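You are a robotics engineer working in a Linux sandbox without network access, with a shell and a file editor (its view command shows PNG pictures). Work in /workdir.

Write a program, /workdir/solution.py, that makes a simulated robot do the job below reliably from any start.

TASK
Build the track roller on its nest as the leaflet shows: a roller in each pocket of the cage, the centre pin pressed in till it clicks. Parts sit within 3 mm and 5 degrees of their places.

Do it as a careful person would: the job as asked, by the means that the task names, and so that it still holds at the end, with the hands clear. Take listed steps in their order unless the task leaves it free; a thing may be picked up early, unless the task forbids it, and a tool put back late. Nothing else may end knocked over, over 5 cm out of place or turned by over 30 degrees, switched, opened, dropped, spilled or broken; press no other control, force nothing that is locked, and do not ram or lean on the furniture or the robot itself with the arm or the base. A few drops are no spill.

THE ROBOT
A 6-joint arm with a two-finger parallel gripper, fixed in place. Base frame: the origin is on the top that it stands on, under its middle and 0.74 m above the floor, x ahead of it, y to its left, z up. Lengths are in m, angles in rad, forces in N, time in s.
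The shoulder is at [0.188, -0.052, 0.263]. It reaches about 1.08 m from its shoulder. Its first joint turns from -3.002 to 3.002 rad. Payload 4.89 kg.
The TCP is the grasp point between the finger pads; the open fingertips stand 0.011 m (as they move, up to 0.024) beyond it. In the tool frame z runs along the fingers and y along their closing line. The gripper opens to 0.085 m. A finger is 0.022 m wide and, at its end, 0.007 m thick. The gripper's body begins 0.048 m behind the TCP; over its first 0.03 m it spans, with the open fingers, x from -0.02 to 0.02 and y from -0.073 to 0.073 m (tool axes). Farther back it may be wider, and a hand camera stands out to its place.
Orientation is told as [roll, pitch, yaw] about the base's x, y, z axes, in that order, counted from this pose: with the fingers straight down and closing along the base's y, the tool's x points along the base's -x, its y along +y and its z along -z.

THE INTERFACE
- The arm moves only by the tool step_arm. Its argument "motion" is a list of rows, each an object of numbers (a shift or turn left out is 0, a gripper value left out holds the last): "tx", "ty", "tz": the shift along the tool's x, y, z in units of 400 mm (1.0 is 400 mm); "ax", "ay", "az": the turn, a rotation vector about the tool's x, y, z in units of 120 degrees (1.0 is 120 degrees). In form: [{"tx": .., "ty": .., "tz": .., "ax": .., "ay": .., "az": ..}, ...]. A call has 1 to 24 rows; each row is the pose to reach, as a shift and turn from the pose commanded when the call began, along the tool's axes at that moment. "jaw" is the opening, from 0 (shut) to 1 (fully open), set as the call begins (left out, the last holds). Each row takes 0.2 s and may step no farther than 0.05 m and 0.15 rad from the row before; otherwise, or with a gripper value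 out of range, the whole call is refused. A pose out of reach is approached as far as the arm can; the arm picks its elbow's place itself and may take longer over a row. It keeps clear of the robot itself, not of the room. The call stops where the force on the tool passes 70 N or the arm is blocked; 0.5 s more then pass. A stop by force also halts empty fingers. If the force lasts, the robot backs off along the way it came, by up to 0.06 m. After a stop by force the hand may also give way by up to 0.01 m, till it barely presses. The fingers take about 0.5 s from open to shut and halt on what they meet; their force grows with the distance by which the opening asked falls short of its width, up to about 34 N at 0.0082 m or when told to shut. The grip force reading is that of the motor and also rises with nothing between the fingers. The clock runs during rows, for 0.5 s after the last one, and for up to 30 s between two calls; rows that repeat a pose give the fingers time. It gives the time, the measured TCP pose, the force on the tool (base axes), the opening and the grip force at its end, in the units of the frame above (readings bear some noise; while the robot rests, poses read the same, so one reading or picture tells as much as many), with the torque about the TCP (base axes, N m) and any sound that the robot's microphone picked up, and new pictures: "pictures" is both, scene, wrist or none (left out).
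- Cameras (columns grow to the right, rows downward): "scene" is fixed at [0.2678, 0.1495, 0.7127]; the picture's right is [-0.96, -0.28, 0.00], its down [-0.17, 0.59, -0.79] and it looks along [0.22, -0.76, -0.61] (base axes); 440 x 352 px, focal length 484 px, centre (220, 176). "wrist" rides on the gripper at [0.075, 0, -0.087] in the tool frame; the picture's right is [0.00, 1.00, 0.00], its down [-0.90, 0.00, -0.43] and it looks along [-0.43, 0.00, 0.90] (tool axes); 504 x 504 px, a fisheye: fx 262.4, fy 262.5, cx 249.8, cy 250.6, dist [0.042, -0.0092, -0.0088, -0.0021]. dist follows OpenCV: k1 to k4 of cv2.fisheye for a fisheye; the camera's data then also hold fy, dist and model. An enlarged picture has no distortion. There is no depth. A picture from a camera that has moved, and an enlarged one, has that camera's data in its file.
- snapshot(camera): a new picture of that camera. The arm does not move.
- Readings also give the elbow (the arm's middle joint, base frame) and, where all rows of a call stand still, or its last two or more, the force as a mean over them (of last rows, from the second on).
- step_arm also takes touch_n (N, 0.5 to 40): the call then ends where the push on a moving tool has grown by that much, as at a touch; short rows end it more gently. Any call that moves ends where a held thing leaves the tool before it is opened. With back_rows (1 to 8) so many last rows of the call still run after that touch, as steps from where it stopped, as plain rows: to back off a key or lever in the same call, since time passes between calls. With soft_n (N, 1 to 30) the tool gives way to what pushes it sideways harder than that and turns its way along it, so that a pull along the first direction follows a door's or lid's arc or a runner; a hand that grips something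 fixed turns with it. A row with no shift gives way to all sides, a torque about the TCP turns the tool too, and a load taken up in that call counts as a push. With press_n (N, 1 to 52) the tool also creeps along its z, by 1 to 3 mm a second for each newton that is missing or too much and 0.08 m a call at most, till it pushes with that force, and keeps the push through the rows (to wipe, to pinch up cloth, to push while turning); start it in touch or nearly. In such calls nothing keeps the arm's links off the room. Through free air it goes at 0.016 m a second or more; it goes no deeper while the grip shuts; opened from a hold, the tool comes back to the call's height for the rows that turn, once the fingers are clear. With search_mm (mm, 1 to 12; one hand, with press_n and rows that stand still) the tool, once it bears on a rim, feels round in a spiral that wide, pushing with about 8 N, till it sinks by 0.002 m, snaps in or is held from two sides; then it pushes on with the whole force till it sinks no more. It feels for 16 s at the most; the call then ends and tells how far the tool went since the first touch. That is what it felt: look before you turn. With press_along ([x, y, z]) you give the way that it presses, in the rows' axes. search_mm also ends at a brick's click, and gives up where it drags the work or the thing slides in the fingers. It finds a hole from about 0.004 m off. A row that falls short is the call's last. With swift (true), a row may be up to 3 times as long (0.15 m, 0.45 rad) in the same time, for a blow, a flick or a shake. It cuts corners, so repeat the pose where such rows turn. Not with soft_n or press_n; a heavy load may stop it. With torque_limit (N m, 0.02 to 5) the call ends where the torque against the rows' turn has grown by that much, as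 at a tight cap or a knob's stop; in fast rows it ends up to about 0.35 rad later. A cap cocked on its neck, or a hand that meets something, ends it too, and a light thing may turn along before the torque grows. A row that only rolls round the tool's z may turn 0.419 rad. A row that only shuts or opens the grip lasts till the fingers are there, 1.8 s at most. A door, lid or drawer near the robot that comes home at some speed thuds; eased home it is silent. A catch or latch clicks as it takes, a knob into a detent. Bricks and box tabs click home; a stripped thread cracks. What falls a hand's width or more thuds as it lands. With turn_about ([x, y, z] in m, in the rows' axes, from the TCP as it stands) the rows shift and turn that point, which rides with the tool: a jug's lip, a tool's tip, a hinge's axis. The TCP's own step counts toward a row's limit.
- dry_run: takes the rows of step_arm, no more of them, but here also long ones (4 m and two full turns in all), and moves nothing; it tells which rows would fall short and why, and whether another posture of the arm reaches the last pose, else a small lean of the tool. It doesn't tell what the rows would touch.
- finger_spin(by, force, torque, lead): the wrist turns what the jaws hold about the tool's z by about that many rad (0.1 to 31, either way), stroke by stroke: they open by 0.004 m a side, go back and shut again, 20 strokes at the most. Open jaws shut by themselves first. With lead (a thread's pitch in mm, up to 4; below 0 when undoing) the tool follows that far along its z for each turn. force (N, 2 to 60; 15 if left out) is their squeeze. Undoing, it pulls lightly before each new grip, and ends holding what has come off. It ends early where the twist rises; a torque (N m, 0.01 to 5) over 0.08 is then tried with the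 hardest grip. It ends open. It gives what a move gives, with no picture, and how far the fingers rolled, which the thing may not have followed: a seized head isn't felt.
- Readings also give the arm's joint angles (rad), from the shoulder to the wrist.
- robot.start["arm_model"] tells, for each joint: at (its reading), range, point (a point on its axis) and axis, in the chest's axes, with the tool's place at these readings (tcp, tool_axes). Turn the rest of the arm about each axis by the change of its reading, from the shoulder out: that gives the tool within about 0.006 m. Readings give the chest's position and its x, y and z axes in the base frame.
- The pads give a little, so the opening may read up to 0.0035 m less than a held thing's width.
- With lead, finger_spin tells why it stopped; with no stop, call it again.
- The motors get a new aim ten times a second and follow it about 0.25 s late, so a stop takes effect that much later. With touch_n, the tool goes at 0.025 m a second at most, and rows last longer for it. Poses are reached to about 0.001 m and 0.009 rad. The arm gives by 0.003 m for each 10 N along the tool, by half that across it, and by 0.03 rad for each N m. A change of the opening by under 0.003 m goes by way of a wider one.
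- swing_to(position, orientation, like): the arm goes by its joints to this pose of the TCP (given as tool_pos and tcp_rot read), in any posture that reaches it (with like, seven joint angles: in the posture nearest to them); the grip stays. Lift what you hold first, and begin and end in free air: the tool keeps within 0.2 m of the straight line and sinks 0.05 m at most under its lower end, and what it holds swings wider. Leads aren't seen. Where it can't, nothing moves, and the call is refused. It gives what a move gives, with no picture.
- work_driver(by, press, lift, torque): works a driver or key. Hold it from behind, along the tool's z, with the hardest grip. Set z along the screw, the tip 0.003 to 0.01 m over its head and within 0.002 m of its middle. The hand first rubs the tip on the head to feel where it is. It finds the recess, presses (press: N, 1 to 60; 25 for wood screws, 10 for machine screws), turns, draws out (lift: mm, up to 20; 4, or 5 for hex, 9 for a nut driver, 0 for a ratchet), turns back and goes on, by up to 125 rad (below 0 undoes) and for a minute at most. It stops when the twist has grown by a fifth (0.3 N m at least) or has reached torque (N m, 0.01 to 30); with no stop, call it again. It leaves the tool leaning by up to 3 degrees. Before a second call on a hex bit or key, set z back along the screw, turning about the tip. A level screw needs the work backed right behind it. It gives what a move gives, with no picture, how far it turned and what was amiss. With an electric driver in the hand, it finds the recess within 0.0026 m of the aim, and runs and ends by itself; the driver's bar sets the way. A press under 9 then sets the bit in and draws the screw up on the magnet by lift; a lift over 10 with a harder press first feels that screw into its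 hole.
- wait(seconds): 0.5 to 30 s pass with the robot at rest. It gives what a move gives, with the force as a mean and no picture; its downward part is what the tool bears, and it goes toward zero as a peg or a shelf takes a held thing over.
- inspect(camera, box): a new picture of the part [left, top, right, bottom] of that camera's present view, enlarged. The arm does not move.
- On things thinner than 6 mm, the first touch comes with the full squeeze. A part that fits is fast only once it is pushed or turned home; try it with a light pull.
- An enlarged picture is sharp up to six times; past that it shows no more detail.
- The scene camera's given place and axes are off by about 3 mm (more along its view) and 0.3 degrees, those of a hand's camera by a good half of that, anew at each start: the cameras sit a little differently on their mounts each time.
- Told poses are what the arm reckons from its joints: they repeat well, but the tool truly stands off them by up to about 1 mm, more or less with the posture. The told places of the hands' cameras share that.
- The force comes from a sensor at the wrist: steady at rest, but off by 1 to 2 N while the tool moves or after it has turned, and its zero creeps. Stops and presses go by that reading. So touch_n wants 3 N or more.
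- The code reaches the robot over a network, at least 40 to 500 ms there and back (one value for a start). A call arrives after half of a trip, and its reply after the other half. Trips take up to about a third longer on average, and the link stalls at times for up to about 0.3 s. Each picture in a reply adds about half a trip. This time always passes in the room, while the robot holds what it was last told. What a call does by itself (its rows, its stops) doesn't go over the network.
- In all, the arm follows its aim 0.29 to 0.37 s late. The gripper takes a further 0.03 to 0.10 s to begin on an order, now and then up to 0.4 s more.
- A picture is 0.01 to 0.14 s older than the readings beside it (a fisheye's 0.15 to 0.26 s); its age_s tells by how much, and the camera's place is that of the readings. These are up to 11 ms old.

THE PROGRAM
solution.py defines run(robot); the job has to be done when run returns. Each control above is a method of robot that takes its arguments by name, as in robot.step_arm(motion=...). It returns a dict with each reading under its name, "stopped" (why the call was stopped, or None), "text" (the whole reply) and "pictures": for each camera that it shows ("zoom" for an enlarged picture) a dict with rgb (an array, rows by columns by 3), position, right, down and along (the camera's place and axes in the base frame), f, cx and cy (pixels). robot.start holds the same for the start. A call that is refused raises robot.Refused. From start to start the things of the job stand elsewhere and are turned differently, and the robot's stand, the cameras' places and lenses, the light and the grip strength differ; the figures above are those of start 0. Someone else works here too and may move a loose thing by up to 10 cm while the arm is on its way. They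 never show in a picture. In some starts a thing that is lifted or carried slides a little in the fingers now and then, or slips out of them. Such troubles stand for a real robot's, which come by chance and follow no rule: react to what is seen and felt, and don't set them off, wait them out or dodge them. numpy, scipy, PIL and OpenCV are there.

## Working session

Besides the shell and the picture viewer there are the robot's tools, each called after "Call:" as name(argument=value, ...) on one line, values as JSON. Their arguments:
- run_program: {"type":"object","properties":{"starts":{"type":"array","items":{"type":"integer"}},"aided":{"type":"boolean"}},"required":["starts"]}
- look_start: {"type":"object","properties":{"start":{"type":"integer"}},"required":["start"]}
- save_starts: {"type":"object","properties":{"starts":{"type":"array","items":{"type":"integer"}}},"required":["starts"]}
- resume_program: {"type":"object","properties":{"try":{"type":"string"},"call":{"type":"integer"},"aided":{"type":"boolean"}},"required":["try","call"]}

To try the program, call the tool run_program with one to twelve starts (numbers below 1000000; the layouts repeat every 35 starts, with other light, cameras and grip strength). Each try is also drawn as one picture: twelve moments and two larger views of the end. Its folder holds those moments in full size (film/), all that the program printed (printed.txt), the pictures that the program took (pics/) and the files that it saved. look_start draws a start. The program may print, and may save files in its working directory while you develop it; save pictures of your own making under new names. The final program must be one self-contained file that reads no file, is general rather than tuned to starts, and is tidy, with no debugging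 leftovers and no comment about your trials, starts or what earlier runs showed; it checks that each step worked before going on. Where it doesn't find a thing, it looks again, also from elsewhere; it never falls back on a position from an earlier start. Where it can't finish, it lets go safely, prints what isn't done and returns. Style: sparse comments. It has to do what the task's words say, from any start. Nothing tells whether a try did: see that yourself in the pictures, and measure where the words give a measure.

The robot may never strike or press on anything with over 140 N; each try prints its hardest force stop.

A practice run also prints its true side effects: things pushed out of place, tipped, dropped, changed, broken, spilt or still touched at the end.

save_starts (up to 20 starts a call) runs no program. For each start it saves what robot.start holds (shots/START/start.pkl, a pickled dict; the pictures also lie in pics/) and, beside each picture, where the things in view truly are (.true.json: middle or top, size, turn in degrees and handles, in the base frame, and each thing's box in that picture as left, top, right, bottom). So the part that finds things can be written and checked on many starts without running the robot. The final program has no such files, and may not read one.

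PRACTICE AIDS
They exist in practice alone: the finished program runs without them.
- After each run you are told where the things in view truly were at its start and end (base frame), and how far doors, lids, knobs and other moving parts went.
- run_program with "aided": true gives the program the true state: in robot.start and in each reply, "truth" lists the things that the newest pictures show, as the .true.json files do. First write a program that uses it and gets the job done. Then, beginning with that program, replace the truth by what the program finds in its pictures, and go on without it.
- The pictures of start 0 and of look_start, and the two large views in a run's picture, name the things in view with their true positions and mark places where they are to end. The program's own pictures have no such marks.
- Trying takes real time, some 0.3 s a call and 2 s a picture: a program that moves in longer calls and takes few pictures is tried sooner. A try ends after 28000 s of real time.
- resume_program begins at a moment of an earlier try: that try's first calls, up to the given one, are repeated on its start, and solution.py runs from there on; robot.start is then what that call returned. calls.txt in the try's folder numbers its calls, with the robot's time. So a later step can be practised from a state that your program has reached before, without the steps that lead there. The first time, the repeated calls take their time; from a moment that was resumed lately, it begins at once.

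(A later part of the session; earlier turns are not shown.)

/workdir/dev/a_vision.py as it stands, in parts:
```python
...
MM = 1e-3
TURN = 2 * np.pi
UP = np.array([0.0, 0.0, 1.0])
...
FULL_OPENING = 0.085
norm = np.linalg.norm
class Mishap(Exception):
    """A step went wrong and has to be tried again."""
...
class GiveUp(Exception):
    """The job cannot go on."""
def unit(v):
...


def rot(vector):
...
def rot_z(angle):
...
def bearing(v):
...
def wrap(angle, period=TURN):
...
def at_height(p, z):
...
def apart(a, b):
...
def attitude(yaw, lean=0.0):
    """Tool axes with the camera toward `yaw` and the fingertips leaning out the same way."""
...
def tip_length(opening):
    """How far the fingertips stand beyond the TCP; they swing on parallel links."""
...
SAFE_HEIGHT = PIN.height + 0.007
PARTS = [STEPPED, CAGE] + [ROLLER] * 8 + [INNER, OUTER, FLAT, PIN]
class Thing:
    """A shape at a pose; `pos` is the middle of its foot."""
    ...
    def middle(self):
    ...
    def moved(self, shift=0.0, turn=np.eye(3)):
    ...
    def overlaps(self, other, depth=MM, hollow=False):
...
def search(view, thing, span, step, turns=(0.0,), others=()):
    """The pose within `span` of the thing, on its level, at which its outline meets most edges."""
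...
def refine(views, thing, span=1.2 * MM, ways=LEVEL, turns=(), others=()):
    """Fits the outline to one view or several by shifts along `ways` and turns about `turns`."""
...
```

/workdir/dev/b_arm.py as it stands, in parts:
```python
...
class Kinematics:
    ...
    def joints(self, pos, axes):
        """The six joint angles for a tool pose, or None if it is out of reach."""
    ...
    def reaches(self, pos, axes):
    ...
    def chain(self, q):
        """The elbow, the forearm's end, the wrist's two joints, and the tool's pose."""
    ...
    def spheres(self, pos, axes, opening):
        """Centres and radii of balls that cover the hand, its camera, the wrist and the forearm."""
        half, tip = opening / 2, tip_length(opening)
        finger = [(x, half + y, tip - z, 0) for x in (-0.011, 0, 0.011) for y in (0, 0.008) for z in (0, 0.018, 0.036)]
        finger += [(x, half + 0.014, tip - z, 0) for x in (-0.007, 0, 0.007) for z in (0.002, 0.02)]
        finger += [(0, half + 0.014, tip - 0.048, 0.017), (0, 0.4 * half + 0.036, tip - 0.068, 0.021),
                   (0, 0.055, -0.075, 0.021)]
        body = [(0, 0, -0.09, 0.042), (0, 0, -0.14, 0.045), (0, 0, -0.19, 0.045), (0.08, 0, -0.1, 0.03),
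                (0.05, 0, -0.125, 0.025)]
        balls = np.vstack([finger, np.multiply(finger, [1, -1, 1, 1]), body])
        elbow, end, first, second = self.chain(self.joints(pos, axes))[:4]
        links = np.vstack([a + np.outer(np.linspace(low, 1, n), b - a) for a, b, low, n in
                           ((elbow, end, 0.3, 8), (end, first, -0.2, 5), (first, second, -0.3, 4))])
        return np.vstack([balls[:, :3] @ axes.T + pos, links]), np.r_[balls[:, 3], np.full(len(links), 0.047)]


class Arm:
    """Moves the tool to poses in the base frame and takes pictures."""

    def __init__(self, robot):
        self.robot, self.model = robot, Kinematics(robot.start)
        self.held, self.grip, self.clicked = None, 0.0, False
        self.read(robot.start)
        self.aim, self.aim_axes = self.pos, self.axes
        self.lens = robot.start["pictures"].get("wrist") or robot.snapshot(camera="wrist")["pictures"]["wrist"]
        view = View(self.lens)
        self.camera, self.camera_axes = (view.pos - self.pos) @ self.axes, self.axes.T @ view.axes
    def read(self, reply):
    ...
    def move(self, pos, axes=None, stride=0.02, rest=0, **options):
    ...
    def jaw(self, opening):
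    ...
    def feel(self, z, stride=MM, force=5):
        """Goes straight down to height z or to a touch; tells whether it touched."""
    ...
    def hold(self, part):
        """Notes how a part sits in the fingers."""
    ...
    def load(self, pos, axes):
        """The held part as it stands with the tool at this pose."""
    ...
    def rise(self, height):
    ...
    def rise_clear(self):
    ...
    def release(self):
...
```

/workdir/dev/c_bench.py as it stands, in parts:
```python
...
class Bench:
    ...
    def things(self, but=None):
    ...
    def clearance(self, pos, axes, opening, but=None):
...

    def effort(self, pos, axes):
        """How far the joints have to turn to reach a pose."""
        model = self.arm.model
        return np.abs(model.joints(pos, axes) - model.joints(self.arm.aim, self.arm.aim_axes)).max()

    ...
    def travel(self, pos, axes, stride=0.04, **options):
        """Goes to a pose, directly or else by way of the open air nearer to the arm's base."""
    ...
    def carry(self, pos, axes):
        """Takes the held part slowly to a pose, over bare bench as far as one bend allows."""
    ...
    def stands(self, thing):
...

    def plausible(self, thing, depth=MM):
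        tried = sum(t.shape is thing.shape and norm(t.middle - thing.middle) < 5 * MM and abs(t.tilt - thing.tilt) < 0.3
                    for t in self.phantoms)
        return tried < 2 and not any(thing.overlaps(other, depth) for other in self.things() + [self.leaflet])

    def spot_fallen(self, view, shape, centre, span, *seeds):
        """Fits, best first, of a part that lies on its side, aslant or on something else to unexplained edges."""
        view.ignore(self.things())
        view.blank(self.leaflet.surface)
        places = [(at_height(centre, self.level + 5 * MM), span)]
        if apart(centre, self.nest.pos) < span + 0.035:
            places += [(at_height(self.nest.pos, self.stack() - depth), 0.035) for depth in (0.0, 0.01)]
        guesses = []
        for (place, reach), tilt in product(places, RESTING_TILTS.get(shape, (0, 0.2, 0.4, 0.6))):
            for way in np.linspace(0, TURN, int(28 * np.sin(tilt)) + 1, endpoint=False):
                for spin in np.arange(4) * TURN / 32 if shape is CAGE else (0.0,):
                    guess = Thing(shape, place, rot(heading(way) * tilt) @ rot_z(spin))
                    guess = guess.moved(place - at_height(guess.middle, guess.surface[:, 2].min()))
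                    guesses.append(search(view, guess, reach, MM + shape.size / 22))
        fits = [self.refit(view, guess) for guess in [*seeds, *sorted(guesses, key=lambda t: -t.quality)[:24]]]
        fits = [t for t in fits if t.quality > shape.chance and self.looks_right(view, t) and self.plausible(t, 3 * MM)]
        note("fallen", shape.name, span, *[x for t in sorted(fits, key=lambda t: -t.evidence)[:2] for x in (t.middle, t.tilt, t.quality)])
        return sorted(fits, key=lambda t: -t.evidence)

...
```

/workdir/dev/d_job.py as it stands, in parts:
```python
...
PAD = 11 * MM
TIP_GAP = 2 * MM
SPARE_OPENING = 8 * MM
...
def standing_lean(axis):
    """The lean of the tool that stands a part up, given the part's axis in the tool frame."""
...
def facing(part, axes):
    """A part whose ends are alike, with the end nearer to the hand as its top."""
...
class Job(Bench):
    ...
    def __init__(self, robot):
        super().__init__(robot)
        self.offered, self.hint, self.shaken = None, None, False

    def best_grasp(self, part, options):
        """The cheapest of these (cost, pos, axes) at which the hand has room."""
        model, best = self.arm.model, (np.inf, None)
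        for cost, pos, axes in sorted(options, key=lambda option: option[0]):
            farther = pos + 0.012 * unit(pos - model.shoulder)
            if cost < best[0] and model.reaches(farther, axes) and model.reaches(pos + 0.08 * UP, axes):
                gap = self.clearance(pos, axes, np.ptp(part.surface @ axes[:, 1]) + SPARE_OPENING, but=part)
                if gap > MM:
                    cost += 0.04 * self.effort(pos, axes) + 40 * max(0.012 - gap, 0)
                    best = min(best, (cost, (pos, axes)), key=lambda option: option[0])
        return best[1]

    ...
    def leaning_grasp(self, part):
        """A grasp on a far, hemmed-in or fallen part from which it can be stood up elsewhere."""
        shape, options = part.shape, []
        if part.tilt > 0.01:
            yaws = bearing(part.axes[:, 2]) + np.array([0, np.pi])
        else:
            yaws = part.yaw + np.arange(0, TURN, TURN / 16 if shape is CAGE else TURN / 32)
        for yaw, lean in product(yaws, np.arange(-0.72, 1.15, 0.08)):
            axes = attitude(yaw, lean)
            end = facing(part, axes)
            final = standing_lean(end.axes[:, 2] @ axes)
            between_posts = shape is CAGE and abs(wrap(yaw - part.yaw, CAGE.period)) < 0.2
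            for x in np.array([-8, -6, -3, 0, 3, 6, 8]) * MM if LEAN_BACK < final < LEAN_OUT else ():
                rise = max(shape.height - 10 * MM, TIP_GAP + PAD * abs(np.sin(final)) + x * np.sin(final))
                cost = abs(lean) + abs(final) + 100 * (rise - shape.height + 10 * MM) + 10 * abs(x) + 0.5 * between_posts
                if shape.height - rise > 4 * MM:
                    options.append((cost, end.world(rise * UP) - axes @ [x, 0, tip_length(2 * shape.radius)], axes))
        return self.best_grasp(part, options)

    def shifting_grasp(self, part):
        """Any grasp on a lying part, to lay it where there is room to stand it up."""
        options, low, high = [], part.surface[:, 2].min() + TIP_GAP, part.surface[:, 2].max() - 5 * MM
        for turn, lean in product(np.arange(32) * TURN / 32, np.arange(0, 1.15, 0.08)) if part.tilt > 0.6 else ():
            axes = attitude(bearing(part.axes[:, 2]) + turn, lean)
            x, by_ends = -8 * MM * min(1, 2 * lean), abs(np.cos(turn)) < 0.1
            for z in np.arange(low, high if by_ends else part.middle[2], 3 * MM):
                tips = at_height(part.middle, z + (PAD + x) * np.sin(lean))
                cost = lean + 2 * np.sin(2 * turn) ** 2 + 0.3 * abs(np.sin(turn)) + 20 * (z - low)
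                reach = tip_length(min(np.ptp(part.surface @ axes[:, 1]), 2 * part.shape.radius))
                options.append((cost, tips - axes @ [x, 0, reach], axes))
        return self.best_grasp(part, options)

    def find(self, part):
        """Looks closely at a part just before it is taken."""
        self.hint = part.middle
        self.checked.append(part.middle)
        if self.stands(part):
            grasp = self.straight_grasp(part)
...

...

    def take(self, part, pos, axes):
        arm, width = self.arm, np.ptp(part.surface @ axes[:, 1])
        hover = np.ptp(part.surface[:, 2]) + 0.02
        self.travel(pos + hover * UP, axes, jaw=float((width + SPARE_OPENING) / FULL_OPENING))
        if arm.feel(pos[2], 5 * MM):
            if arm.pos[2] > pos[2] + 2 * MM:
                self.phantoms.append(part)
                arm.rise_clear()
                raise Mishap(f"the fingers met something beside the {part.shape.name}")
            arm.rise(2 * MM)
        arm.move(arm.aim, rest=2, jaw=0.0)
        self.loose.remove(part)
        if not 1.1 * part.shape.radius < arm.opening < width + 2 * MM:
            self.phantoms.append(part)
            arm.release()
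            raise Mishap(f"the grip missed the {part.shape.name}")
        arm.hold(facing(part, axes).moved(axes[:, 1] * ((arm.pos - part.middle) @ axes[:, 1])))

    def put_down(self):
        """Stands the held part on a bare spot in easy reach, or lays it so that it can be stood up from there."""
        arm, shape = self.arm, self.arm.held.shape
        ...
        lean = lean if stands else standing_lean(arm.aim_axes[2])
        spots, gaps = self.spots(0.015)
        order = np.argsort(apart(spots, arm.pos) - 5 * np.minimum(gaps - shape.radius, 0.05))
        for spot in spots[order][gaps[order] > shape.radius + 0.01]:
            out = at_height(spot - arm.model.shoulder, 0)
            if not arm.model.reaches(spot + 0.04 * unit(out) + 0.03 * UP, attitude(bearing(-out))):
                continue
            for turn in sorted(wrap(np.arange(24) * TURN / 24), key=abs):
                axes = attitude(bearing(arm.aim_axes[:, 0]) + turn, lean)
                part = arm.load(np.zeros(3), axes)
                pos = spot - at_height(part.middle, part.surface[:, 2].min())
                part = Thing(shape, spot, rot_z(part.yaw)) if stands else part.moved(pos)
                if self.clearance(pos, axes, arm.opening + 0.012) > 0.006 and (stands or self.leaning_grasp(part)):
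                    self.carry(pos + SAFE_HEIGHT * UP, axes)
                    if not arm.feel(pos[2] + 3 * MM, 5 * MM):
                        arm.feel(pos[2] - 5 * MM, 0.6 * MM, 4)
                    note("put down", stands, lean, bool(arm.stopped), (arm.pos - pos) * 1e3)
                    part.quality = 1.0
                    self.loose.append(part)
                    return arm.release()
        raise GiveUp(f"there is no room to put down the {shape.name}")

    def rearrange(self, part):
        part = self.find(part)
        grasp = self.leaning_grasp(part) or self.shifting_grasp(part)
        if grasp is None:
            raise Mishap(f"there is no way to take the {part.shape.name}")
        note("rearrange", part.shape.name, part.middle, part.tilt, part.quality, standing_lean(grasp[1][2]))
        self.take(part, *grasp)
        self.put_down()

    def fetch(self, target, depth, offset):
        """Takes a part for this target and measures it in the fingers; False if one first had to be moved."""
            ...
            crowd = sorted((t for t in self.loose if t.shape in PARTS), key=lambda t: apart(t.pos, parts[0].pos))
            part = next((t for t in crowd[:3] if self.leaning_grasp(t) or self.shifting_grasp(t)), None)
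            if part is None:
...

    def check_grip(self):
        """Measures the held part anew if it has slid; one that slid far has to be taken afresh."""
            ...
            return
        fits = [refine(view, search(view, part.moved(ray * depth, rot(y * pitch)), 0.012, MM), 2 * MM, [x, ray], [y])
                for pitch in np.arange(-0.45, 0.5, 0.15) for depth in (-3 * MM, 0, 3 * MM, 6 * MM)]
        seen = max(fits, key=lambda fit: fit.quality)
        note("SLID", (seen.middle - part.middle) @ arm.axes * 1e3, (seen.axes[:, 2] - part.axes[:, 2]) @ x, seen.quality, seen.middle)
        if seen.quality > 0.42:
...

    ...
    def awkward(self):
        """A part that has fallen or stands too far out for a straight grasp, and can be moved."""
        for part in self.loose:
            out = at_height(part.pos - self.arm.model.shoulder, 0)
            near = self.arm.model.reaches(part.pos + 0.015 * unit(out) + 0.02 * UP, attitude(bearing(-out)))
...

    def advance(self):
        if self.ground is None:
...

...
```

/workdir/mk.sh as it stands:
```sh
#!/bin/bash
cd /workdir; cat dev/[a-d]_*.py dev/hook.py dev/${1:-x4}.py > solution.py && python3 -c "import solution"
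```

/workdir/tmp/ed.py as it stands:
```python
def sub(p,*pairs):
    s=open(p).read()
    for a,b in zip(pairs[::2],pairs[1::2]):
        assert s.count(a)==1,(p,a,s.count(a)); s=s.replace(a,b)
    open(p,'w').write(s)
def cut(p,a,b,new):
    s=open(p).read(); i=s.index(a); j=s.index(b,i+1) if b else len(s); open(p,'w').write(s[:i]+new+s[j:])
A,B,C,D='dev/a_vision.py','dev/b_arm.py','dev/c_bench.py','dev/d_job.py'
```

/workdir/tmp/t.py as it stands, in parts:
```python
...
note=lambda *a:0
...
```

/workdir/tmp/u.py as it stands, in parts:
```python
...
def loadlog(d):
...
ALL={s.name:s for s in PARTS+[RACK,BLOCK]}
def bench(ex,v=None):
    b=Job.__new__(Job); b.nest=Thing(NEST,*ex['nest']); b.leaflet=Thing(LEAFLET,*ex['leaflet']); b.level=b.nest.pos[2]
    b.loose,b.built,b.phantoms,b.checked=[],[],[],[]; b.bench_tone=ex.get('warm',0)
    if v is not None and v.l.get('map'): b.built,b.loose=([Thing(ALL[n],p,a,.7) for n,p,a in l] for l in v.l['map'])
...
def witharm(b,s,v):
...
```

```bash
cd /workdir && cat > tmp/e.py <<'EOF'
exec(open('tmp/ed.py').read())
cut(B,"        body = [(0, 0, -0.09","\n\nclass Arm",'''        body = [(0, 0, -0.09, 0.042), (0, 0, -0.14, 0.045), (0, 0, -0.19, 0.045), (0, 0, -0.28, 0.05),
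                (0.08, 0, -0.1, 0.03), (0.05, 0, -0.125, 0.025)]
        balls = np.vstack([finger, np.multiply(finger, [1, -1, 1, 1]), body])
        balls[:, :3] = balls[:, :3] @ axes.T + pos
        elbow, end, first, second = self.chain(self.joints(pos, axes))[:4]
        for a, b, shares, radius in ((elbow, end, np.linspace(0.3, 1, 8), 0.068),
                                     (end, first, np.linspace(-0.25, 1, 5), 0.057),
                                     (first, second, np.linspace(-0.3, 1, 4), 0.052)):
            balls = np.vstack([balls, np.c_[a + np.outer(shares, b - a), np.full(len(shares), radius)]])
        return balls[:, :3], balls[:, 3]
''')
cut(C,"    def plausible","    def spot_fallen",'''    def plausible(self, thing, depth=MM):
        """Whether there is room for a thing, and it has not been reached for in vain too often."""
        tries = [t for t in self.phantoms
                 if t.shape is thing.shape and norm(t.middle - thing.middle) < 5 * MM and abs(t.tilt - thing.tilt) < 0.3]
        if len(tries) > 4 or sum(t.quality < 0.6 for t in tries) > 1:
            return False
        return not any(thing.overlaps(other, depth) for other in self.things() + [self.leaflet])

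''')
sub(C,'''    def effort(''','''    def handy(self, point, margin):
        """Whether the fingers can come straight down anywhere within `margin` of a point."""
        out = unit(at_height(point - self.arm.model.shoulder, 0))
        return all(self.arm.model.reaches(point + shift * out + 0.025 * UP, attitude(bearing(-out)))
                   for shift in (margin, -margin))

    def effort(''')
sub(D,"self.offered, self.hint, self.shaken = None, None, False","self.offered, self.hint, self.shaken, self.misses = None, None, False, []",
'''                    cost += 0.04 * self.effort(pos, axes) + 40 * max(0.012 - gap, 0)
''','''                    cost += 0.04 * self.effort(pos, axes) + 40 * max(0.012 - gap, 0)
                    cost += sum(norm(pos - p) < 0.01 and norm(axes - a) < 0.3 for p, a in self.misses)
''',
'''                cost = abs(lean) + abs(final) + 100 * (rise - shape.height + 10 * MM) + 10 * abs(x) + 0.5 * between_posts
''','''                cost = sum(abs(angle) + angle ** 2 for angle in (lean, final)) + 0.5 * between_posts
                cost += 100 * (rise - shape.height + 10 * MM) + 10 * abs(x)
''',
'''            out = at_height(spot - arm.model.shoulder, 0)
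            if not arm.model.reaches(spot + 0.04 * unit(out) + 0.03 * UP, attitude(bearing(-out))):
                continue
''','')
cut(D,"    def shifting_grasp","    def find(",'''    def shifting_grasp(self, part):
        """Any grasp on a lying part, to lay it where there is room to stand it up."""
        options, surface = [], part.surface
        for turn, lean in product(np.arange(32) * TURN / 32, np.arange(0, 1.1, 0.12)) if part.tilt > 0.6 else ():
            axes = attitude(bearing(part.axes[:, 2]) + turn, lean)
            reach = tip_length(min(np.ptp(surface @ axes[:, 1]), 2 * part.shape.radius))
            for x in np.arange(-10, 11, 2.5) * MM:
                z = max(surface[:, 2].min() + TIP_GAP + (PAD + x) * np.sin(lean), part.middle[2] - 4 * MM)
                cost = lean + 2 * np.sin(2 * turn) ** 2 + 0.3 * abs(np.sin(turn)) + 20 * abs(x) + 300 * z
                if z < part.middle[2]:
                    options.append((cost, at_height(part.middle, z) - axes @ [x, 0, reach], axes))
        return self.best_grasp(part, options)

    def any_grasp(self, part):
        return self.leaning_grasp(part) or self.shifting_grasp(part)

''')
cut(D,"    def take(","    def put_down",'''    def take(self, part, pos, axes):
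        arm, width = self.arm, np.ptp(part.surface @ axes[:, 1])
        hover = np.ptp(part.surface[:, 2]) + 0.02
        self.travel(pos + hover * UP, axes, jaw=float((width + SPARE_OPENING) / FULL_OPENING))
        touched = arm.feel(pos[2], 5 * MM)
        if arm.pos[2] < pos[2] + 2 * MM or not touched:
            if touched:
                arm.rise(2 * MM)
            if arm.move(arm.aim, rest=2, jaw=0.0):
                arm.jaw(0)
            self.loose.remove(part)
            if 1.1 * part.shape.radius < arm.opening < width + 2 * MM:
                return arm.hold(facing(part, axes).moved(axes[:, 1] * ((arm.pos - part.middle) @ axes[:, 1])))
            arm.jaw(width + SPARE_OPENING)
        arm.rise_clear()
        self.phantoms.append(part)
        self.misses.append((pos, axes))
        raise Mishap(f"the fingers missed the {part.shape.name}")

''')
cut(D,"        spots, gaps = self.spots(0.015)","    def fetch",'''        spots, gaps = self.spots(0.015)
        order = np.argsort(apart(spots, arm.pos) - 5 * np.minimum(gaps - shape.radius, 0.05))
        spots = [spot for spot in spots[order][gaps[order] > shape.radius + 0.01] if self.handy(spot, 0.04)]
        turns = sorted(wrap(np.arange(24) * TURN / 24), key=abs)
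        for anyhow, spot, turn in [*product([stands], spots[:60:3], turns), *product([True], spots, turns)]:
            axes = attitude(bearing(arm.aim_axes[:, 0]) + turn, lean)
            part = arm.load(np.zeros(3), axes)
            pos = spot - at_height(part.middle, part.surface[:, 2].min())
            part = Thing(shape, spot, rot_z(part.yaw)) if stands else part.moved(pos)
            pos[2] = max(pos[2], self.level + 1.2 * MM + tip_length(arm.opening) * np.cos(lean) + PAD * abs(np.sin(lean)))
            if self.clearance(pos, axes, arm.opening + 0.012) > 0.006 and (anyhow or self.leaning_grasp(part)):
                self.carry(pos + SAFE_HEIGHT * UP, axes)
                if not arm.feel(pos[2] + 3 * MM, 5 * MM):
                    arm.feel(pos[2] - 5 * MM, 0.6 * MM, 4)
                note("put down", stands, lean, bool(arm.stopped), (arm.pos - pos) * 1e3)
                part.quality = 1.0
                self.loose.append(part)
                return arm.release()
        raise GiveUp(f"there is no room to put down the {shape.name}")

    def rearrange(self, part):
        part = self.find(part)
        grasp = self.any_grasp(part)
        if grasp is None:
            raise Mishap(f"there is no way to take the {part.shape.name}")
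        note("rearrange", part.shape.name, part.middle, part.tilt, part.quality, standing_lean(grasp[1][2]))
        self.take(part, *grasp)
        self.put_down()

''')
sub(D,"if self.leaning_grasp(t) or self.shifting_grasp(t))","if self.any_grasp(t))")
cut(D,"        fits = [refine(view, search(view, part.moved(ray",'        note("SLID"','''        guesses = [search(view, part.moved(x * shift * MM + ray * depth * MM, rot(y * pitch)), MM, MM)
                   for shift, depth, pitch in product(range(-12, 13, 2), range(-3, 10, 3), np.arange(-0.45, 0.5, 0.15))]
        fits = [refine(view, guess, 2 * MM, [x, ray], [y]) for guess in sorted(guesses, key=lambda t: -t.quality)[:20]]
        seen = max([seen] + fits, key=lambda fit: fit.quality - 10 * norm(fit.pos - part.pos))
''')
cut(D,"        for part in self.loose:\n            out = at_height(part.pos","    def advance",'''        parts = [t for t in self.loose if t.shape in PARTS and not (self.stands(t) and self.handy(t.pos, 0.015))]
        return next((part for part in parts if self.any_grasp(part)), None)

''')
sub(D,"A part that has fallen or stands too far out for a straight grasp","A part that has fallen or is out of reach for a straight grasp")
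EOF
python3 tmp/e.py; python3 tmp/t.py; cat > tmp/t2.py <<'EOF'
exec(open('tmp/u.py').read())
for d in sorted(glob.glob('runs/01[2-6]_start*')):
  for l in open(d+'/notes.txt'):
    if ' SLID ' in l or (' grip ' in l and 0): print(d,l.strip()[:120])
EOF
python3 tmp/t2.py
```

```text
runs/012_start2 103 p17 SLID [0.021 0.012 0.550] 0.0026 0.7243 [0.594 -0.395 0.039]
runs/012_start5 592 p90 SLID [-6.346 0.014 -2.814] 0.1583 0.5762 [0.755 0.111 0.054]
runs/014_start17 442 p62 SLID [0.740 -0.005 -0.515] -0.0043 0.7812 [0.653 -0.309 0.060]
runs/014_start19 175 p22 SLID [-0.285 0.180 2.684] 0.0210 0.7851 [0.665 -0.394 0.045]
runs/015_start31 224 p36 SLID [-0.269 0.000 1.674] -0.0098 0.8664 [0.764 0.106 0.059]
runs/015_start31 765 p116 SLID [0.460 -0.000 -0.273] -0.0140 0.6359 [0.748 0.092 0.093]
runs/016_start23 459 p71 SLID [-0.021 -0.018 1.323] -0.0055 0.8423 [0.717 -0.394 0.058]
runs/016_start26 189 p26 SLID [-0.389 0.193 4.685] 0.0239 0.8200 [0.595 -0.466 0.046]
runs/016_start26 349 p51 SLID [14.576 7.760 -8.623] 0.5137 0.7056 [0.581 -0.438 0.069]Traceback (most recent call last):
  File "/workdir/tmp/t.py", line 7, in <module>
    pos,axes=b.shifting_grasp(f); w=np.ptp(f.surface@axes[:,1]); print(f.middle,b.level,'axis in tool',f.axes[:,2]@axes,'mid in tool',((f.middle-pos)@axes-[0,0,tip_length(w)])*1e3,w,[b.clearance(pos,axes,o) for o in (w+.008,w+.004,w,w-.004,.01)])
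             ~~~~~~~~~~~~~~~~^^^
  File "<string>", line 1194, in shifting_grasp
  File "<string>", line 1150, in best_grasp
AttributeError: 'Job' object has no attribute 'misses'
```

```bash
cd /workdir && sed -i 's/b.phantoms,b.checked=\[\],\[\],\[\],\[\];/b.phantoms,b.checked,b.misses=[],[],[],[],[];/' tmp/u.py && sed -i 's/    pos,axes=b.shifting_grasp(f);/    t0=time.time(); g=b.shifting_grasp(f); print(time.time()-t0)\n    if not g: continue\n    pos,axes=g;/; s/,\[b.clearance.*/,b.clearance(pos,axes,w+.008))/' tmp/t.py && python3 tmp/t.py; cat > tmp/t2.py <<'EOF'
exec(open('tmp/u.py').read())
for d in sorted(glob.glob('runs/01[2-6]_start*')):
  for l in open(d+'/notes.txt'):
    if ' took ' in l: sh=ALL[re.search(r'took ([a-z ]+) ',l)[1]]; q=float(l.split()[-1])
    if ' SLID ' in l:
        V,ex=loadlog(d); v=V[int(l.split()[1][1:])]; b=witharm(bench(ex,v),int(d.split('start')[1]),v)
        sft,mid=[np.array(x.split(),float) for x in re.findall(r'\[(.*?)\]',l)]
        b.arm.hold(Thing(sh,mid-v.l['axes']@sft*1e-3-sh.height/2*UP,b.nest.axes,q)); b.close_up=lambda p:v
        print(d,sh.name,q,l.strip()[:70]); t0=time.time()
        try: b.check_grip()
        except Mishap as e: print(e,round(time.time()-t0,1))
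EOF
python3 tmp/t2.py
```

```text
0.629265546798706
[0.7986 0.0395 0.0053] 0.00031895051861539556 axis in tool [ 0.1274 -0.9808  0.1478] mid in tool [-8.299   0.     -1.3354] 0.019298124124957794 0.00109177147396574
0.5814151763916016
[0.7975 0.0395 0.0054] 0.00031895051861539556 axis in tool [ 0.1363 -0.9807  0.1404] mid in tool [-8.374   0.     -1.6672] 0.019236240053847498 0.0010441286362154675
0.1080172061920166
[ 0.6946 -0.2725  0.0046] -0.0005810494813846077 axis in tool [-0.9996  0.      0.0269] mid in tool [10.     -0.     -3.2077] 0.00998206579628258 0.003799473485323314
0.09397220611572266
[ 0.6927 -0.2716  0.0046] -0.0005810494813846077 axis in tool [0.9997 0.     0.0242] mid in tool [-10.      -0.      -3.1849] 0.009983107448737094 0.0034040200218156125
runs/012_start2 stepped side plate 0.7023 103 p17 SLID [0.021 0.012 0.550] 0.0026 0.7243 [0.594 -0.395 0.039]
grip [0.255 0.543 0.001] -0.0 0.794
SLID [0.255 0.543 0.001] -0.0 0.794 [ 0.594 -0.394  0.04 ]
runs/012_start5 roller 0.5973 592 p90 SLID [-6.346 0.014 -2.814] 0.1583 0.5762 [0.755 0.111 0.054]
grip [-0.651  0.205  0.   ] 0.001 0.349
SLID [  0.992   0.133 -11.24 ] 0.045 0.74 [0.748 0.111 0.062]
the roller slid in the fingers 0.6
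runs/014_start17 roller 0.7069 442 p62 SLID [0.740 -0.005 -0.515] -0.0043 0.7812 [0.653 -0.309 0.060]
grip [ 0.237 -0.216  0.001] -0.015 0.855
SLID [ 0.237 -0.216  0.001] -0.015 0.855 [ 0.654 -0.309  0.059]
runs/014_start19 roller cage 0.8175 175 p22 SLID [-0.285 0.180 2.684] 0.0210 0.7851 [0.665 -0.394 0.045]
grip [ 1.076 -0.153  0.002] -0.023 0.624
SLID [-0.462  0.009  2.618] 0.017 0.825 [ 0.665 -0.394  0.045]
the roller cage slid in the fingers 2.8
runs/015_start31 roller 0.8072 224 p36 SLID [-0.269 0.000 1.674] -0.0098 0.8664 [0.764 0.106 0.059]
grip [ 0.513  0.033 -0.001] 0.009 0.73
SLID [-0.671  0.004  1.864] -0.005 0.755 [0.764 0.106 0.059]
the roller slid in the fingers 0.6
runs/015_start31 centre pin 0.6284 765 p116 SLID [0.460 -0.000 -0.273] -0.0140 0.6359 [0.748 0.092 0.093]
grip [0.003 0.518 0.002] -0.009 0.626
SLID [0.003 0.518 0.002] -0.009 0.626 [0.749 0.092 0.093]
runs/016_start23 roller 0.8159 459 p71 SLID [-0.021 -0.018 1.323] -0.0055 0.8423 [0.717 -0.394 0.058]
grip [ 1.174  0.227 -0.001] 0.009 0.622
SLID [-0.587 -0.026  3.28 ] -0.01 0.647 [ 0.717 -0.395  0.056]
the roller slid in the fingers 0.7
runs/016_start26 roller cage 0.8146 189 p26 SLID [-0.389 0.193 4.685] 0.0239 0.8200 [0.595 -0.466 0.046]
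grip [ 1.493 -0.454  0.003] 0.006 0.431
SLID [-0.687  0.373  5.049] 0.026 0.792 [ 0.595 -0.466  0.046]
the roller cage slid in the fingers 2.8
runs/016_start26 roller 0.6278 349 p51 SLID [14.576 7.760 -8.623] 0.5137 0.7056 [0.581 -0.438 0.069]
grip [0.133 0.267 0.001] -0.018 0.609
```

```bash
cd /workdir && python3 - <<'EOF'
exec(open('tmp/ed.py').read())
sub(D,"        fits = [refine(view, guess, 2 * MM, [x, ray], [y]) for guess in sorted(guesses, key=lambda t: -t.quality)[:20]]\n",
"        fits = [refine(view, t, 2 * MM, [x, y, ray], [y]) for t in sorted(guesses, key=lambda t: -t.quality)[:20]]\n")
EOF
python3 tmp/t2.py | grep -v "^grip\|^the" | cut -c1-110; ./mk.sh x4
```

```text
runs/012_start2 stepped side plate 0.7023 103 p17 SLID [0.021 0.012 0.550] 0.0026 0.7243 [0.594 -0.395 0.039]
SLID [0.146 0.543 0.162] 0.002 0.795 [ 0.594 -0.395  0.039]
runs/012_start5 roller 0.5973 592 p90 SLID [-6.346 0.014 -2.814] 0.1583 0.5762 [0.755 0.111 0.054]
SLID [-0.214  0.279 -9.517] 0.032 0.767 [0.749 0.111 0.061]
runs/014_start17 roller 0.7069 442 p62 SLID [0.740 -0.005 -0.515] -0.0043 0.7812 [0.653 -0.309 0.060]
SLID [ 0.237 -0.216  0.001] -0.015 0.855 [ 0.654 -0.309  0.059]
runs/014_start19 roller cage 0.8175 175 p22 SLID [-0.285 0.180 2.684] 0.0210 0.7851 [0.665 -0.394 0.045]
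SLID [-0.403  0.089  2.576] 0.016 0.841 [ 0.665 -0.394  0.045]
runs/015_start31 roller 0.8072 224 p36 SLID [-0.269 0.000 1.674] -0.0098 0.8664 [0.764 0.106 0.059]
SLID [-0.624  0.156  1.749] -0.007 0.869 [0.764 0.106 0.059]
runs/015_start31 centre pin 0.6284 765 p116 SLID [0.460 -0.000 -0.273] -0.0140 0.6359 [0.748 0.092 0.093]
SLID [-0.315  0.564  0.273] -0.002 0.631 [0.749 0.092 0.092]
runs/016_start23 roller 0.8159 459 p71 SLID [-0.021 -0.018 1.323] -0.0055 0.8423 [0.717 -0.394 0.058]
SLID [ 1.174  0.227 -0.001] 0.009 0.622 [ 0.717 -0.393  0.059]
runs/016_start26 roller cage 0.8146 189 p26 SLID [-0.389 0.193 4.685] 0.0239 0.8200 [0.595 -0.466 0.046]
SLID [-0.518  0.17   4.904] 0.025 0.833 [ 0.595 -0.466  0.046]
runs/016_start26 roller 0.6278 349 p51 SLID [14.576 7.760 -8.623] 0.5137 0.7056 [0.581 -0.438 0.069]
```

Call:
run_program(starts=[35,36,37,38,39,40,41,42,43,44,68,69])

```text
start 35: the program ran to its end; ended at 574 s after 335 calls; force stops 0; side effects: none; picture: runs/019_start35/film.png
truly, at the start (base frame, m): stepped side plate middle [0.403, -0.756, 0.005], turned -64.0 degrees; roller cage middle [0.335, -0.403, 0.005], turned 64.0 degrees; inner ring middle [0.646, -0.594, 0.01], turned 57.0 degrees; outer ring middle [0.468, -0.56, 0.011], turned 67.0 degrees; flat side plate middle [0.242, -0.465, 0.004], turned -33.0 degrees; bearing roller middle [0.404, -0.581, 0.009], turned -65.0 degrees; bearing roller middle [0.556, -0.687, 0.009], turned 177.0 degrees; bearing roller middle [0.447, -0.847, 0.009], turned 152.0 degrees; bearing roller middle [0.606, -0.843, 0.009], turned -158.0 degrees; bearing roller middle [0.552, -0.597, 0.009], turned -97.0 degrees; bearing roller middle [0.375, -0.694, 0.009], turned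 166.0 degrees; bearing roller middle [0.523, -0.873, 0.009], turned -31.0 degrees; bearing roller middle [0.307, -0.569, 0.009], turned -20.0 degrees; centre pin middle [0.332, -0.664, 0.022], turned 113.0 degrees
truly, at the end (base frame, m): stepped side plate middle [0.465, -0.666, 0.029], turned 161.0 degrees; outer ring middle [0.465, -0.666, 0.043], turned 112.0 degrees; flat side plate middle [0.465, -0.666, 0.059], turned 57.0 degrees; centre pin middle [0.465, -0.666, 0.051], turned 158.0 degrees; leaflet middle [0.208, -0.801, 0.133], turned 136.0 degrees
done True
700 23 []

start 36: the program ran to its end; ended at 684 s after 341 calls; force stops 0; side effects: none; picture: runs/019_start36/film.png
truly, at the start (base frame, m): stepped side plate middle [0.64, -0.309, 0.005], turned -54.0 degrees; roller cage middle [0.522, -0.506, 0.005], turned -21.0 degrees; inner ring middle [0.603, -0.584, 0.01], turned 160.0 degrees; outer ring middle [0.728, -0.593, 0.011], turned 132.0 degrees; flat side plate middle [0.648, -0.488, 0.004], turned -84.0 degrees; bearing roller middle [0.46, -0.224, 0.009], turned -178.0 degrees; bearing roller middle [0.532, -0.315, 0.009], turned -179.0 degrees; bearing roller middle [0.299, -0.3, 0.009], turned -80.0 degrees; bearing roller middle [0.483, -0.468, 0.009], turned 134.0 degrees; bearing roller middle [0.428, -0.524, 0.009], turned -46.0 degrees; bearing roller middle [0.478, -0.142, 0.009], turned -142.0 degrees; bearing roller middle [0.438, -0.409, 0.009], turned -173.0 degrees; bearing roller middle [0.489, -0.4, 0.009], turned -121.0 degrees; centre pin middle [0.354, -0.364, 0.022], turned -64.0 degrees; spacer sleeve middle [0.262, -0.118, 0.006], turned -45.0 degrees
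truly, at the end (base frame, m): stepped side plate middle [0.596, -0.395, 0.029], turned -142.0 degrees; outer ring middle [0.596, -0.395, 0.043], turned -139.0 degrees; flat side plate middle [0.596, -0.395, 0.059], turned -85.0 degrees; centre pin middle [0.596, -0.395, 0.051], turned -13.0 degrees; leaflet middle [0.823, -0.223, 0.133], turned -55.0 degrees
done True
794 23 ['67 the roller is not where it was', '391 the roller slipped out', '501 the inner ring slipped out']

start 37: the program ran to its end; ended at 638 s after 334 calls; force stops 0; side effects: none; picture: runs/019_start37/film.png
truly, at the start (base frame, m): stepped side plate middle [0.658, -0.285, 0.005], turned 119.0 degrees; roller cage middle [0.473, -0.442, 0.005], turned -178.0 degrees; inner ring middle [0.599, -0.66, 0.01], turned 148.0 degrees; outer ring middle [0.799, -0.443, 0.011], turned -7.0 degrees; flat side plate middle [0.784, -0.665, 0.004], turned 115.0 degrees; bearing roller middle [0.547, -0.461, 0.009], turned 147.0 degrees; bearing roller middle [0.521, -0.519, 0.009], turned -24.0 degrees; bearing roller middle [0.51, -0.308, 0.009], turned 34.0 degrees; bearing roller middle [0.783, -0.371, 0.009], turned 134.0 degrees; bearing roller middle [0.583, -0.185, 0.009], turned 61.0 degrees; bearing roller middle [0.548, -0.506, 0.009], turned -123.0 degrees; bearing roller middle [0.562, -0.266, 0.009], turned -55.0 degrees; bearing roller middle [0.589, -0.579, 0.009], turned 54.0 degrees; centre pin middle [0.689, -0.475, 0.022], turned -43.0 degrees; leaflet middle [0.783, -0.171, 0.133], turned -46.0 degrees; spacer sleeve middle [0.262, -0.118, 0.006], turned -45.0 degrees
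truly, at the end (base frame, m): stepped side plate middle [0.595, -0.395, 0.029], turned -106.0 degrees; outer ring middle [0.596, -0.395, 0.043], turned 38.0 degrees; flat side plate middle [0.595, -0.394, 0.059], turned 160.0 degrees; centre pin middle [0.595, -0.395, 0.051], turned 2.0 degrees; leaflet middle [0.783, -0.171, 0.133], turned -46.0 degrees
done True
741 21 ['64 the centre pin is not where it was']

start 38: the program ran to its end; ended at 584 s after 339 calls; force stops 0; side effects: none; picture: runs/019_start38/film.png
truly, at the start (base frame, m): stepped side plate middle [0.685, -0.572, 0.005], turned -145.0 degrees; roller cage middle [0.831, -0.366, 0.005], turned -62.0 degrees; inner ring middle [0.516, -0.34, 0.01], turned 96.0 degrees; outer ring middle [0.927, -0.474, 0.011], turned 55.0 degrees; flat side plate middle [0.75, -0.425, 0.004], turned -2.0 degrees; bearing roller middle [0.625, -0.211, 0.009], turned 168.0 degrees; bearing roller middle [0.577, -0.429, 0.009], turned 96.0 degrees; bearing roller middle [0.591, -0.265, 0.009], turned -103.0 degrees; bearing roller middle [0.583, -0.469, 0.009], turned -167.0 degrees; bearing roller middle [0.415, -0.369, 0.009], turned 66.0 degrees; bearing roller middle [0.477, -0.405, 0.009], turned -65.0 degrees; bearing roller middle [0.561, -0.374, 0.009], turned 98.0 degrees; bearing roller middle [0.626, -0.106, 0.009], turned 45.0 degrees; centre pin middle [0.59, -0.079, 0.022], turned -133.0 degrees
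truly, at the end (base frame, m): stepped side plate middle [0.666, -0.324, 0.029], turned 35.0 degrees; outer ring middle [0.667, -0.324, 0.043], turned 147.0 degrees; flat side plate middle [0.667, -0.324, 0.059], turned -2.0 degrees; centre pin middle [0.666, -0.324, 0.051], turned -87.0 degrees; leaflet middle [0.814, -0.084, 0.133], turned -41.0 degrees
done True
716 22 ['393 the roller slipped out']

start 39: the program ran to its end; ended at 691 s after 338 calls; force stops 1, the hardest at 70 N; side effects: none; picture: runs/019_start39/film.png
truly, at the start (base frame, m): stepped side plate middle [0.404, -0.348, 0.005], turned 10.0 degrees; roller cage middle [0.455, -0.479, 0.005], turned 138.0 degrees; inner ring middle [0.567, -0.257, 0.01], turned -133.0 degrees; outer ring middle [0.71, -0.342, 0.011], turned 119.0 degrees; flat side plate middle [0.511, -0.542, 0.004], turned 149.0 degrees; bearing roller middle [0.757, -0.444, 0.009], turned -47.0 degrees; bearing roller middle [0.689, -0.579, 0.009], turned -32.0 degrees; bearing roller middle [0.868, -0.66, 0.009], turned 174.0 degrees; bearing roller middle [0.936, -0.557, 0.009], turned -38.0 degrees; bearing roller middle [0.547, -0.601, 0.009], turned 153.0 degrees; bearing roller middle [0.632, -0.702, 0.009], turned -127.0 degrees; bearing roller middle [0.843, -0.526, 0.009], turned -146.0 degrees; centre pin middle [0.768, -0.493, 0.022], turned 12.0 degrees; leaflet middle [0.449, -0.748, 0.133], turned 137.0 degrees
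truly, at the end (base frame, m): stepped side plate middle [0.607, -0.524, 0.029], turned 93.0 degrees; outer ring middle [0.608, -0.524, 0.043], turned 164.0 degrees; flat side plate middle [0.607, -0.524, 0.059], turned -166.0 degrees; centre pin middle [0.607, -0.525, 0.051], turned 57.0 degrees; leaflet middle [0.449, -0.748, 0.133], turned 137.0 degrees; belt pulley middle [0.886, -0.839, 0.007], turned 135.0 degrees; spacer sleeve middle [0.94, -0.801, 0.006], turned 135.0 degrees
done True
787 23 ['175 the fingers missed the stepped side plate']

start 40: the program ran to its end; ended at 524 s after 313 calls; force stops 0; side effects: none; picture: runs/019_start40/film.png
truly, at the start (base frame, m): stepped side plate middle [0.908, -0.069, 0.005], turned 3.0 degrees; roller cage middle [0.955, 0.085, 0.005], turned 150.0 degrees; inner ring middle [0.806, 0.179, 0.01], turned 174.0 degrees; outer ring middle [0.778, -0.024, 0.011], turned -28.0 degrees; flat side plate middle [0.88, 0.188, 0.004], turned -48.0 degrees; bearing roller middle [0.726, -0.113, 0.009], turned -123.0 degrees; bearing roller middle [0.705, -0.042, 0.009], turned -10.0 degrees; bearing roller middle [0.464, 0.036, 0.009], turned 116.0 degrees; bearing roller middle [0.884, 0.116, 0.009], turned -130.0 degrees; bearing roller middle [0.663, -0.021, 0.009], turned -122.0 degrees; bearing roller middle [0.676, 0.012, 0.009], turned 162.0 degrees; bearing roller middle [0.761, 0.19, 0.009], turned -88.0 degrees; bearing roller middle [0.842, 0.099, 0.009], turned -145.0 degrees; centre pin middle [0.655, -0.095, 0.022], turned -61.0 degrees
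truly, at the end (base frame, m): stepped side plate middle [0.75, 0.092, 0.029], turned 3.0 degrees; outer ring middle [0.749, 0.092, 0.043], turned 16.0 degrees; flat side plate middle [0.75, 0.092, 0.059], turned -4.0 degrees; centre pin middle [0.75, 0.092, 0.051], turned -24.0 degrees; leaflet middle [0.72, 0.355, 0.133], turned 2.0 degrees
done True
662 20 ['467 the centre pin slipped out']

start 41: the program ran to its end; ended at 623 s after 311 calls; force stops 0; side effects: none; picture: runs/019_start41/film.png
truly, at the start (base frame, m): stepped side plate middle [0.626, -0.393, 0.005], turned 110.0 degrees; roller cage middle [0.689, -0.563, 0.005], turned -55.0 degrees; inner ring middle [0.629, -0.493, 0.01], turned -54.0 degrees; outer ring middle [0.835, -0.41, 0.011], turned -173.0 degrees; flat side plate middle [0.739, -0.287, 0.004], turned 179.0 degrees; bearing roller middle [0.551, -0.365, 0.009], turned 150.0 degrees; bearing roller middle [0.431, -0.087, 0.009], turned 141.0 degrees; bearing roller middle [0.459, -0.107, 0.009], turned -66.0 degrees; bearing roller middle [0.535, -0.2, 0.009], turned 115.0 degrees; bearing roller middle [0.486, -0.317, 0.009], turned 164.0 degrees; bearing roller middle [0.382, -0.04, 0.009], turned -13.0 degrees; bearing roller middle [0.43, -0.366, 0.009], turned 61.0 degrees; centre pin middle [0.443, -0.028, 0.022], turned 142.0 degrees
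truly, at the end (base frame, m): outer ring middle [0.595, -0.253, 0.043], turned -37.0 degrees; flat side plate middle [0.595, -0.253, 0.059], turned -136.0 degrees; centre pin middle [0.595, -0.253, 0.051], turned 142.0 degrees; leaflet middle [0.752, -0.009, 0.133], turned -33.0 degrees
done True
732 21 ['466 the outer ring is not where it was']

start 42: the program ran to its end; ended at 629 s after 341 calls; force stops 0; side effects: none; picture: runs/019_start42/film.png
truly, at the start (base frame, m): stepped side plate middle [1.061, 0.074, 0.005], turned 172.0 degrees; roller cage middle [0.816, 0.082, 0.005], turned -167.0 degrees; inner ring middle [0.808, 0.206, 0.01], turned 124.0 degrees; outer ring middle [0.713, 0.238, 0.011], turned -83.0 degrees; flat side plate middle [0.713, -0.009, 0.004], turned -81.0 degrees; bearing roller middle [0.549, 0.141, 0.009], turned 176.0 degrees; bearing roller middle [0.723, 0.06, 0.009], turned 78.0 degrees; bearing roller middle [0.608, -0.002, 0.009], turned 95.0 degrees; bearing roller middle [0.41, 0.003, 0.009], turned -50.0 degrees; bearing roller middle [0.767, -0.013, 0.009], turned -175.0 degrees; bearing roller middle [0.823, 0.138, 0.009], turned -139.0 degrees; bearing roller middle [0.449, 0.168, 0.009], turned 105.0 degrees; bearing roller middle [0.59, 0.166, 0.009], turned -106.0 degrees; centre pin middle [0.65, 0.199, 0.022], turned -81.0 degrees; leaflet middle [0.774, 0.385, 0.133], turned 1.0 degrees; belt pulley middle [0.28, 0.167, 0.007], turned 0.0 degrees
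truly, at the end (base frame, m): stepped side plate middle [0.7, 0.142, 0.029], turned 127.0 degrees; outer ring middle [0.699, 0.142, 0.043], turned -128.0 degrees; flat side plate middle [0.7, 0.142, 0.059], turned -82.0 degrees; centre pin middle [0.7, 0.142, 0.051], turned -36.0 degrees; leaflet middle [0.774, 0.385, 0.133], turned 1.0 degrees
done True
765 25 ['138 the roller cage slid in the fingers']

start 43: the program ran to its end; ended at 555 s after 343 calls; force stops 0; side effects: none; picture: runs/019_start43/film.png
truly, at the start (base frame, m): stepped side plate middle [0.584, -0.372, 0.005], turned 108.0 degrees; roller cage middle [0.692, -0.584, 0.005], turned 172.0 degrees; inner ring middle [0.817, -0.557, 0.01], turned -124.0 degrees; outer ring middle [0.783, -0.496, 0.011], turned -45.0 degrees; flat side plate middle [0.7, -0.45, 0.004], turned -166.0 degrees; bearing roller middle [0.5, -0.315, 0.009], turned -29.0 degrees; bearing roller middle [0.473, -0.14, 0.009], turned 110.0 degrees; bearing roller middle [0.779, -0.419, 0.009], turned 3.0 degrees; bearing roller middle [0.704, -0.255, 0.009], turned -57.0 degrees; bearing roller middle [0.498, -0.393, 0.009], turned 120.0 degrees; bearing roller middle [0.683, -0.209, 0.009], turned -51.0 degrees; bearing roller middle [0.667, -0.152, 0.009], turned 174.0 degrees; bearing roller middle [0.587, -0.267, 0.009], turned 57.0 degrees; centre pin middle [0.758, -0.292, 0.022], turned 155.0 degrees; end cap middle [0.433, 0.129, 0.007], turned -45.0 degrees; nylon roller middle [0.392, 0.064, 0.01], turned -45.0 degrees
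truly, at the end (base frame, m): stepped side plate middle [0.666, -0.324, 0.029], turned -117.0 degrees; outer ring middle [0.666, -0.324, 0.043], turned 45.0 degrees; flat side plate middle [0.666, -0.324, 0.059], turned -163.0 degrees; centre pin middle [0.667, -0.324, 0.051], turned 155.0 degrees; leaflet middle [0.884, -0.136, 0.133], turned -57.0 degrees
done True
684 21 ['478 the flat side plate slipped out']

start 44: the program ran to its end; ended at 587 s after 339 calls; force stops 0; side effects: none; picture: runs/019_start44/film.png
truly, at the start (base frame, m): stepped side plate middle [0.542, -0.454, 0.005], turned 136.0 degrees; roller cage middle [0.608, -0.416, 0.005], turned 34.0 degrees; inner ring middle [0.634, -0.244, 0.01], turned 94.0 degrees; outer ring middle [0.848, -0.606, 0.011], turned -150.0 degrees; flat side plate middle [0.749, -0.556, 0.004], turned 56.0 degrees; bearing roller middle [0.572, -0.348, 0.009], turned -42.0 degrees; bearing roller middle [0.505, -0.362, 0.009], turned 10.0 degrees; bearing roller middle [0.73, -0.475, 0.009], turned 136.0 degrees; bearing roller middle [0.842, -0.384, 0.009], turned 116.0 degrees; bearing roller middle [0.731, -0.436, 0.009], turned 27.0 degrees; bearing roller middle [0.73, -0.267, 0.009], turned -121.0 degrees; bearing roller middle [0.52, -0.091, 0.009], turned -9.0 degrees; bearing roller middle [0.584, -0.122, 0.009], turned -114.0 degrees; centre pin middle [0.401, -0.317, 0.022], turned 77.0 degrees; leaflet middle [0.769, -0.088, 0.133], turned -40.0 degrees; spacer sleeve middle [0.333, -0.047, 0.006], turned -45.0 degrees
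truly, at the end (base frame, m): stepped side plate middle [0.666, -0.324, 0.029], turned -43.0 degrees; outer ring middle [0.667, -0.324, 0.043], turned -60.0 degrees; flat side plate middle [0.666, -0.324, 0.059], turned 146.0 degrees; centre pin middle [0.666, -0.324, 0.051], turned 166.0 degrees; leaflet middle [0.769, -0.088, 0.133], turned -40.0 degrees
done True
697 21 ['437 the inner ring slipped out']

start 68: the program ran to its end; ended at 811 s after 385 calls; force stops 0; side effects: none; picture: runs/019_start68/film.png
truly, at the start (base frame, m): stepped side plate middle [0.389, -0.332, 0.005], turned 105.0 degrees; roller cage middle [0.559, -0.367, 0.005], turned 37.0 degrees; inner ring middle [0.271, -0.199, 0.01], turned -21.0 degrees; outer ring middle [0.234, -0.401, 0.011], turned -116.0 degrees; flat side plate middle [0.294, -0.528, 0.004], turned -84.0 degrees; bearing roller middle [0.546, -0.496, 0.009], turned -171.0 degrees; bearing roller middle [0.451, -0.582, 0.009], turned 87.0 degrees; bearing roller middle [0.328, -0.454, 0.009], turned 21.0 degrees; bearing roller middle [0.435, -0.379, 0.009], turned -119.0 degrees; bearing roller middle [0.485, -0.419, 0.009], turned -147.0 degrees; bearing roller middle [0.414, -0.593, 0.009], turned -128.0 degrees; bearing roller middle [0.684, -0.46, 0.009], turned -27.0 degrees; bearing roller middle [0.668, -0.653, 0.009], turned -71.0 degrees; centre pin middle [0.591, -0.669, 0.022], turned 117.0 degrees
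truly, at the end (base frame, m): stepped side plate middle [0.43, -0.489, 0.029], turned 100.0 degrees; outer ring middle [0.43, -0.49, 0.043], turned -71.0 degrees; flat side plate middle [0.43, -0.489, 0.059], turned -85.0 degrees; centre pin middle [0.43, -0.489, 0.051], turned 162.0 degrees; leaflet middle [0.248, -0.71, 0.133], turned 134.0 degrees
done True
895 26 ['71 the centre pin is not where it was', '116 the stepped side plate slid in the fingers', '269 the roller slipped out', '695 the flat side plate slipped out']

start 69: the program ran to its end; ended at 747 s after 383 calls; force stops 0; side effects: none; picture: runs/019_start69/film.png
truly, at the start (base frame, m): stepped side plate middle [0.95, 0.016, 0.005], turned 18.0 degrees; roller cage middle [0.97, 0.198, 0.005], turned 82.0 degrees; inner ring middle [0.67, -0.097, 0.01], turned -110.0 degrees; outer ring middle [1.066, -0.032, 0.011], turned -77.0 degrees; flat side plate middle [0.774, 0.007, 0.004], turned -13.0 degrees; bearing roller middle [0.44, -0.032, 0.009], turned 144.0 degrees; bearing roller middle [0.632, -0.046, 0.009], turned 121.0 degrees; bearing roller middle [0.508, -0.019, 0.009], turned 8.0 degrees; bearing roller middle [0.53, 0.13, 0.009], turned 27.0 degrees; bearing roller middle [0.785, -0.074, 0.009], turned 151.0 degrees; bearing roller middle [0.65, 0.21, 0.009], turned 117.0 degrees; bearing roller middle [0.857, -0.042, 0.009], turned -52.0 degrees; bearing roller middle [0.761, 0.177, 0.009], turned 93.0 degrees; centre pin middle [0.639, 0.052, 0.022], turned 54.0 degrees
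truly, at the end (base frame, m): stepped side plate middle [0.75, 0.092, 0.029], turned 157.0 degrees; outer ring middle [0.75, 0.093, 0.043], turned 13.0 degrees; flat side plate middle [0.75, 0.092, 0.059], turned -103.0 degrees; centre pin middle [0.75, 0.092, 0.051], turned -167.0 degrees; leaflet middle [0.691, 0.348, 0.133], turned -5.0 degrees
done True
869 41 ['148 the stepped side plate slid in the fingers', '635 the centre pin slipped out']
```

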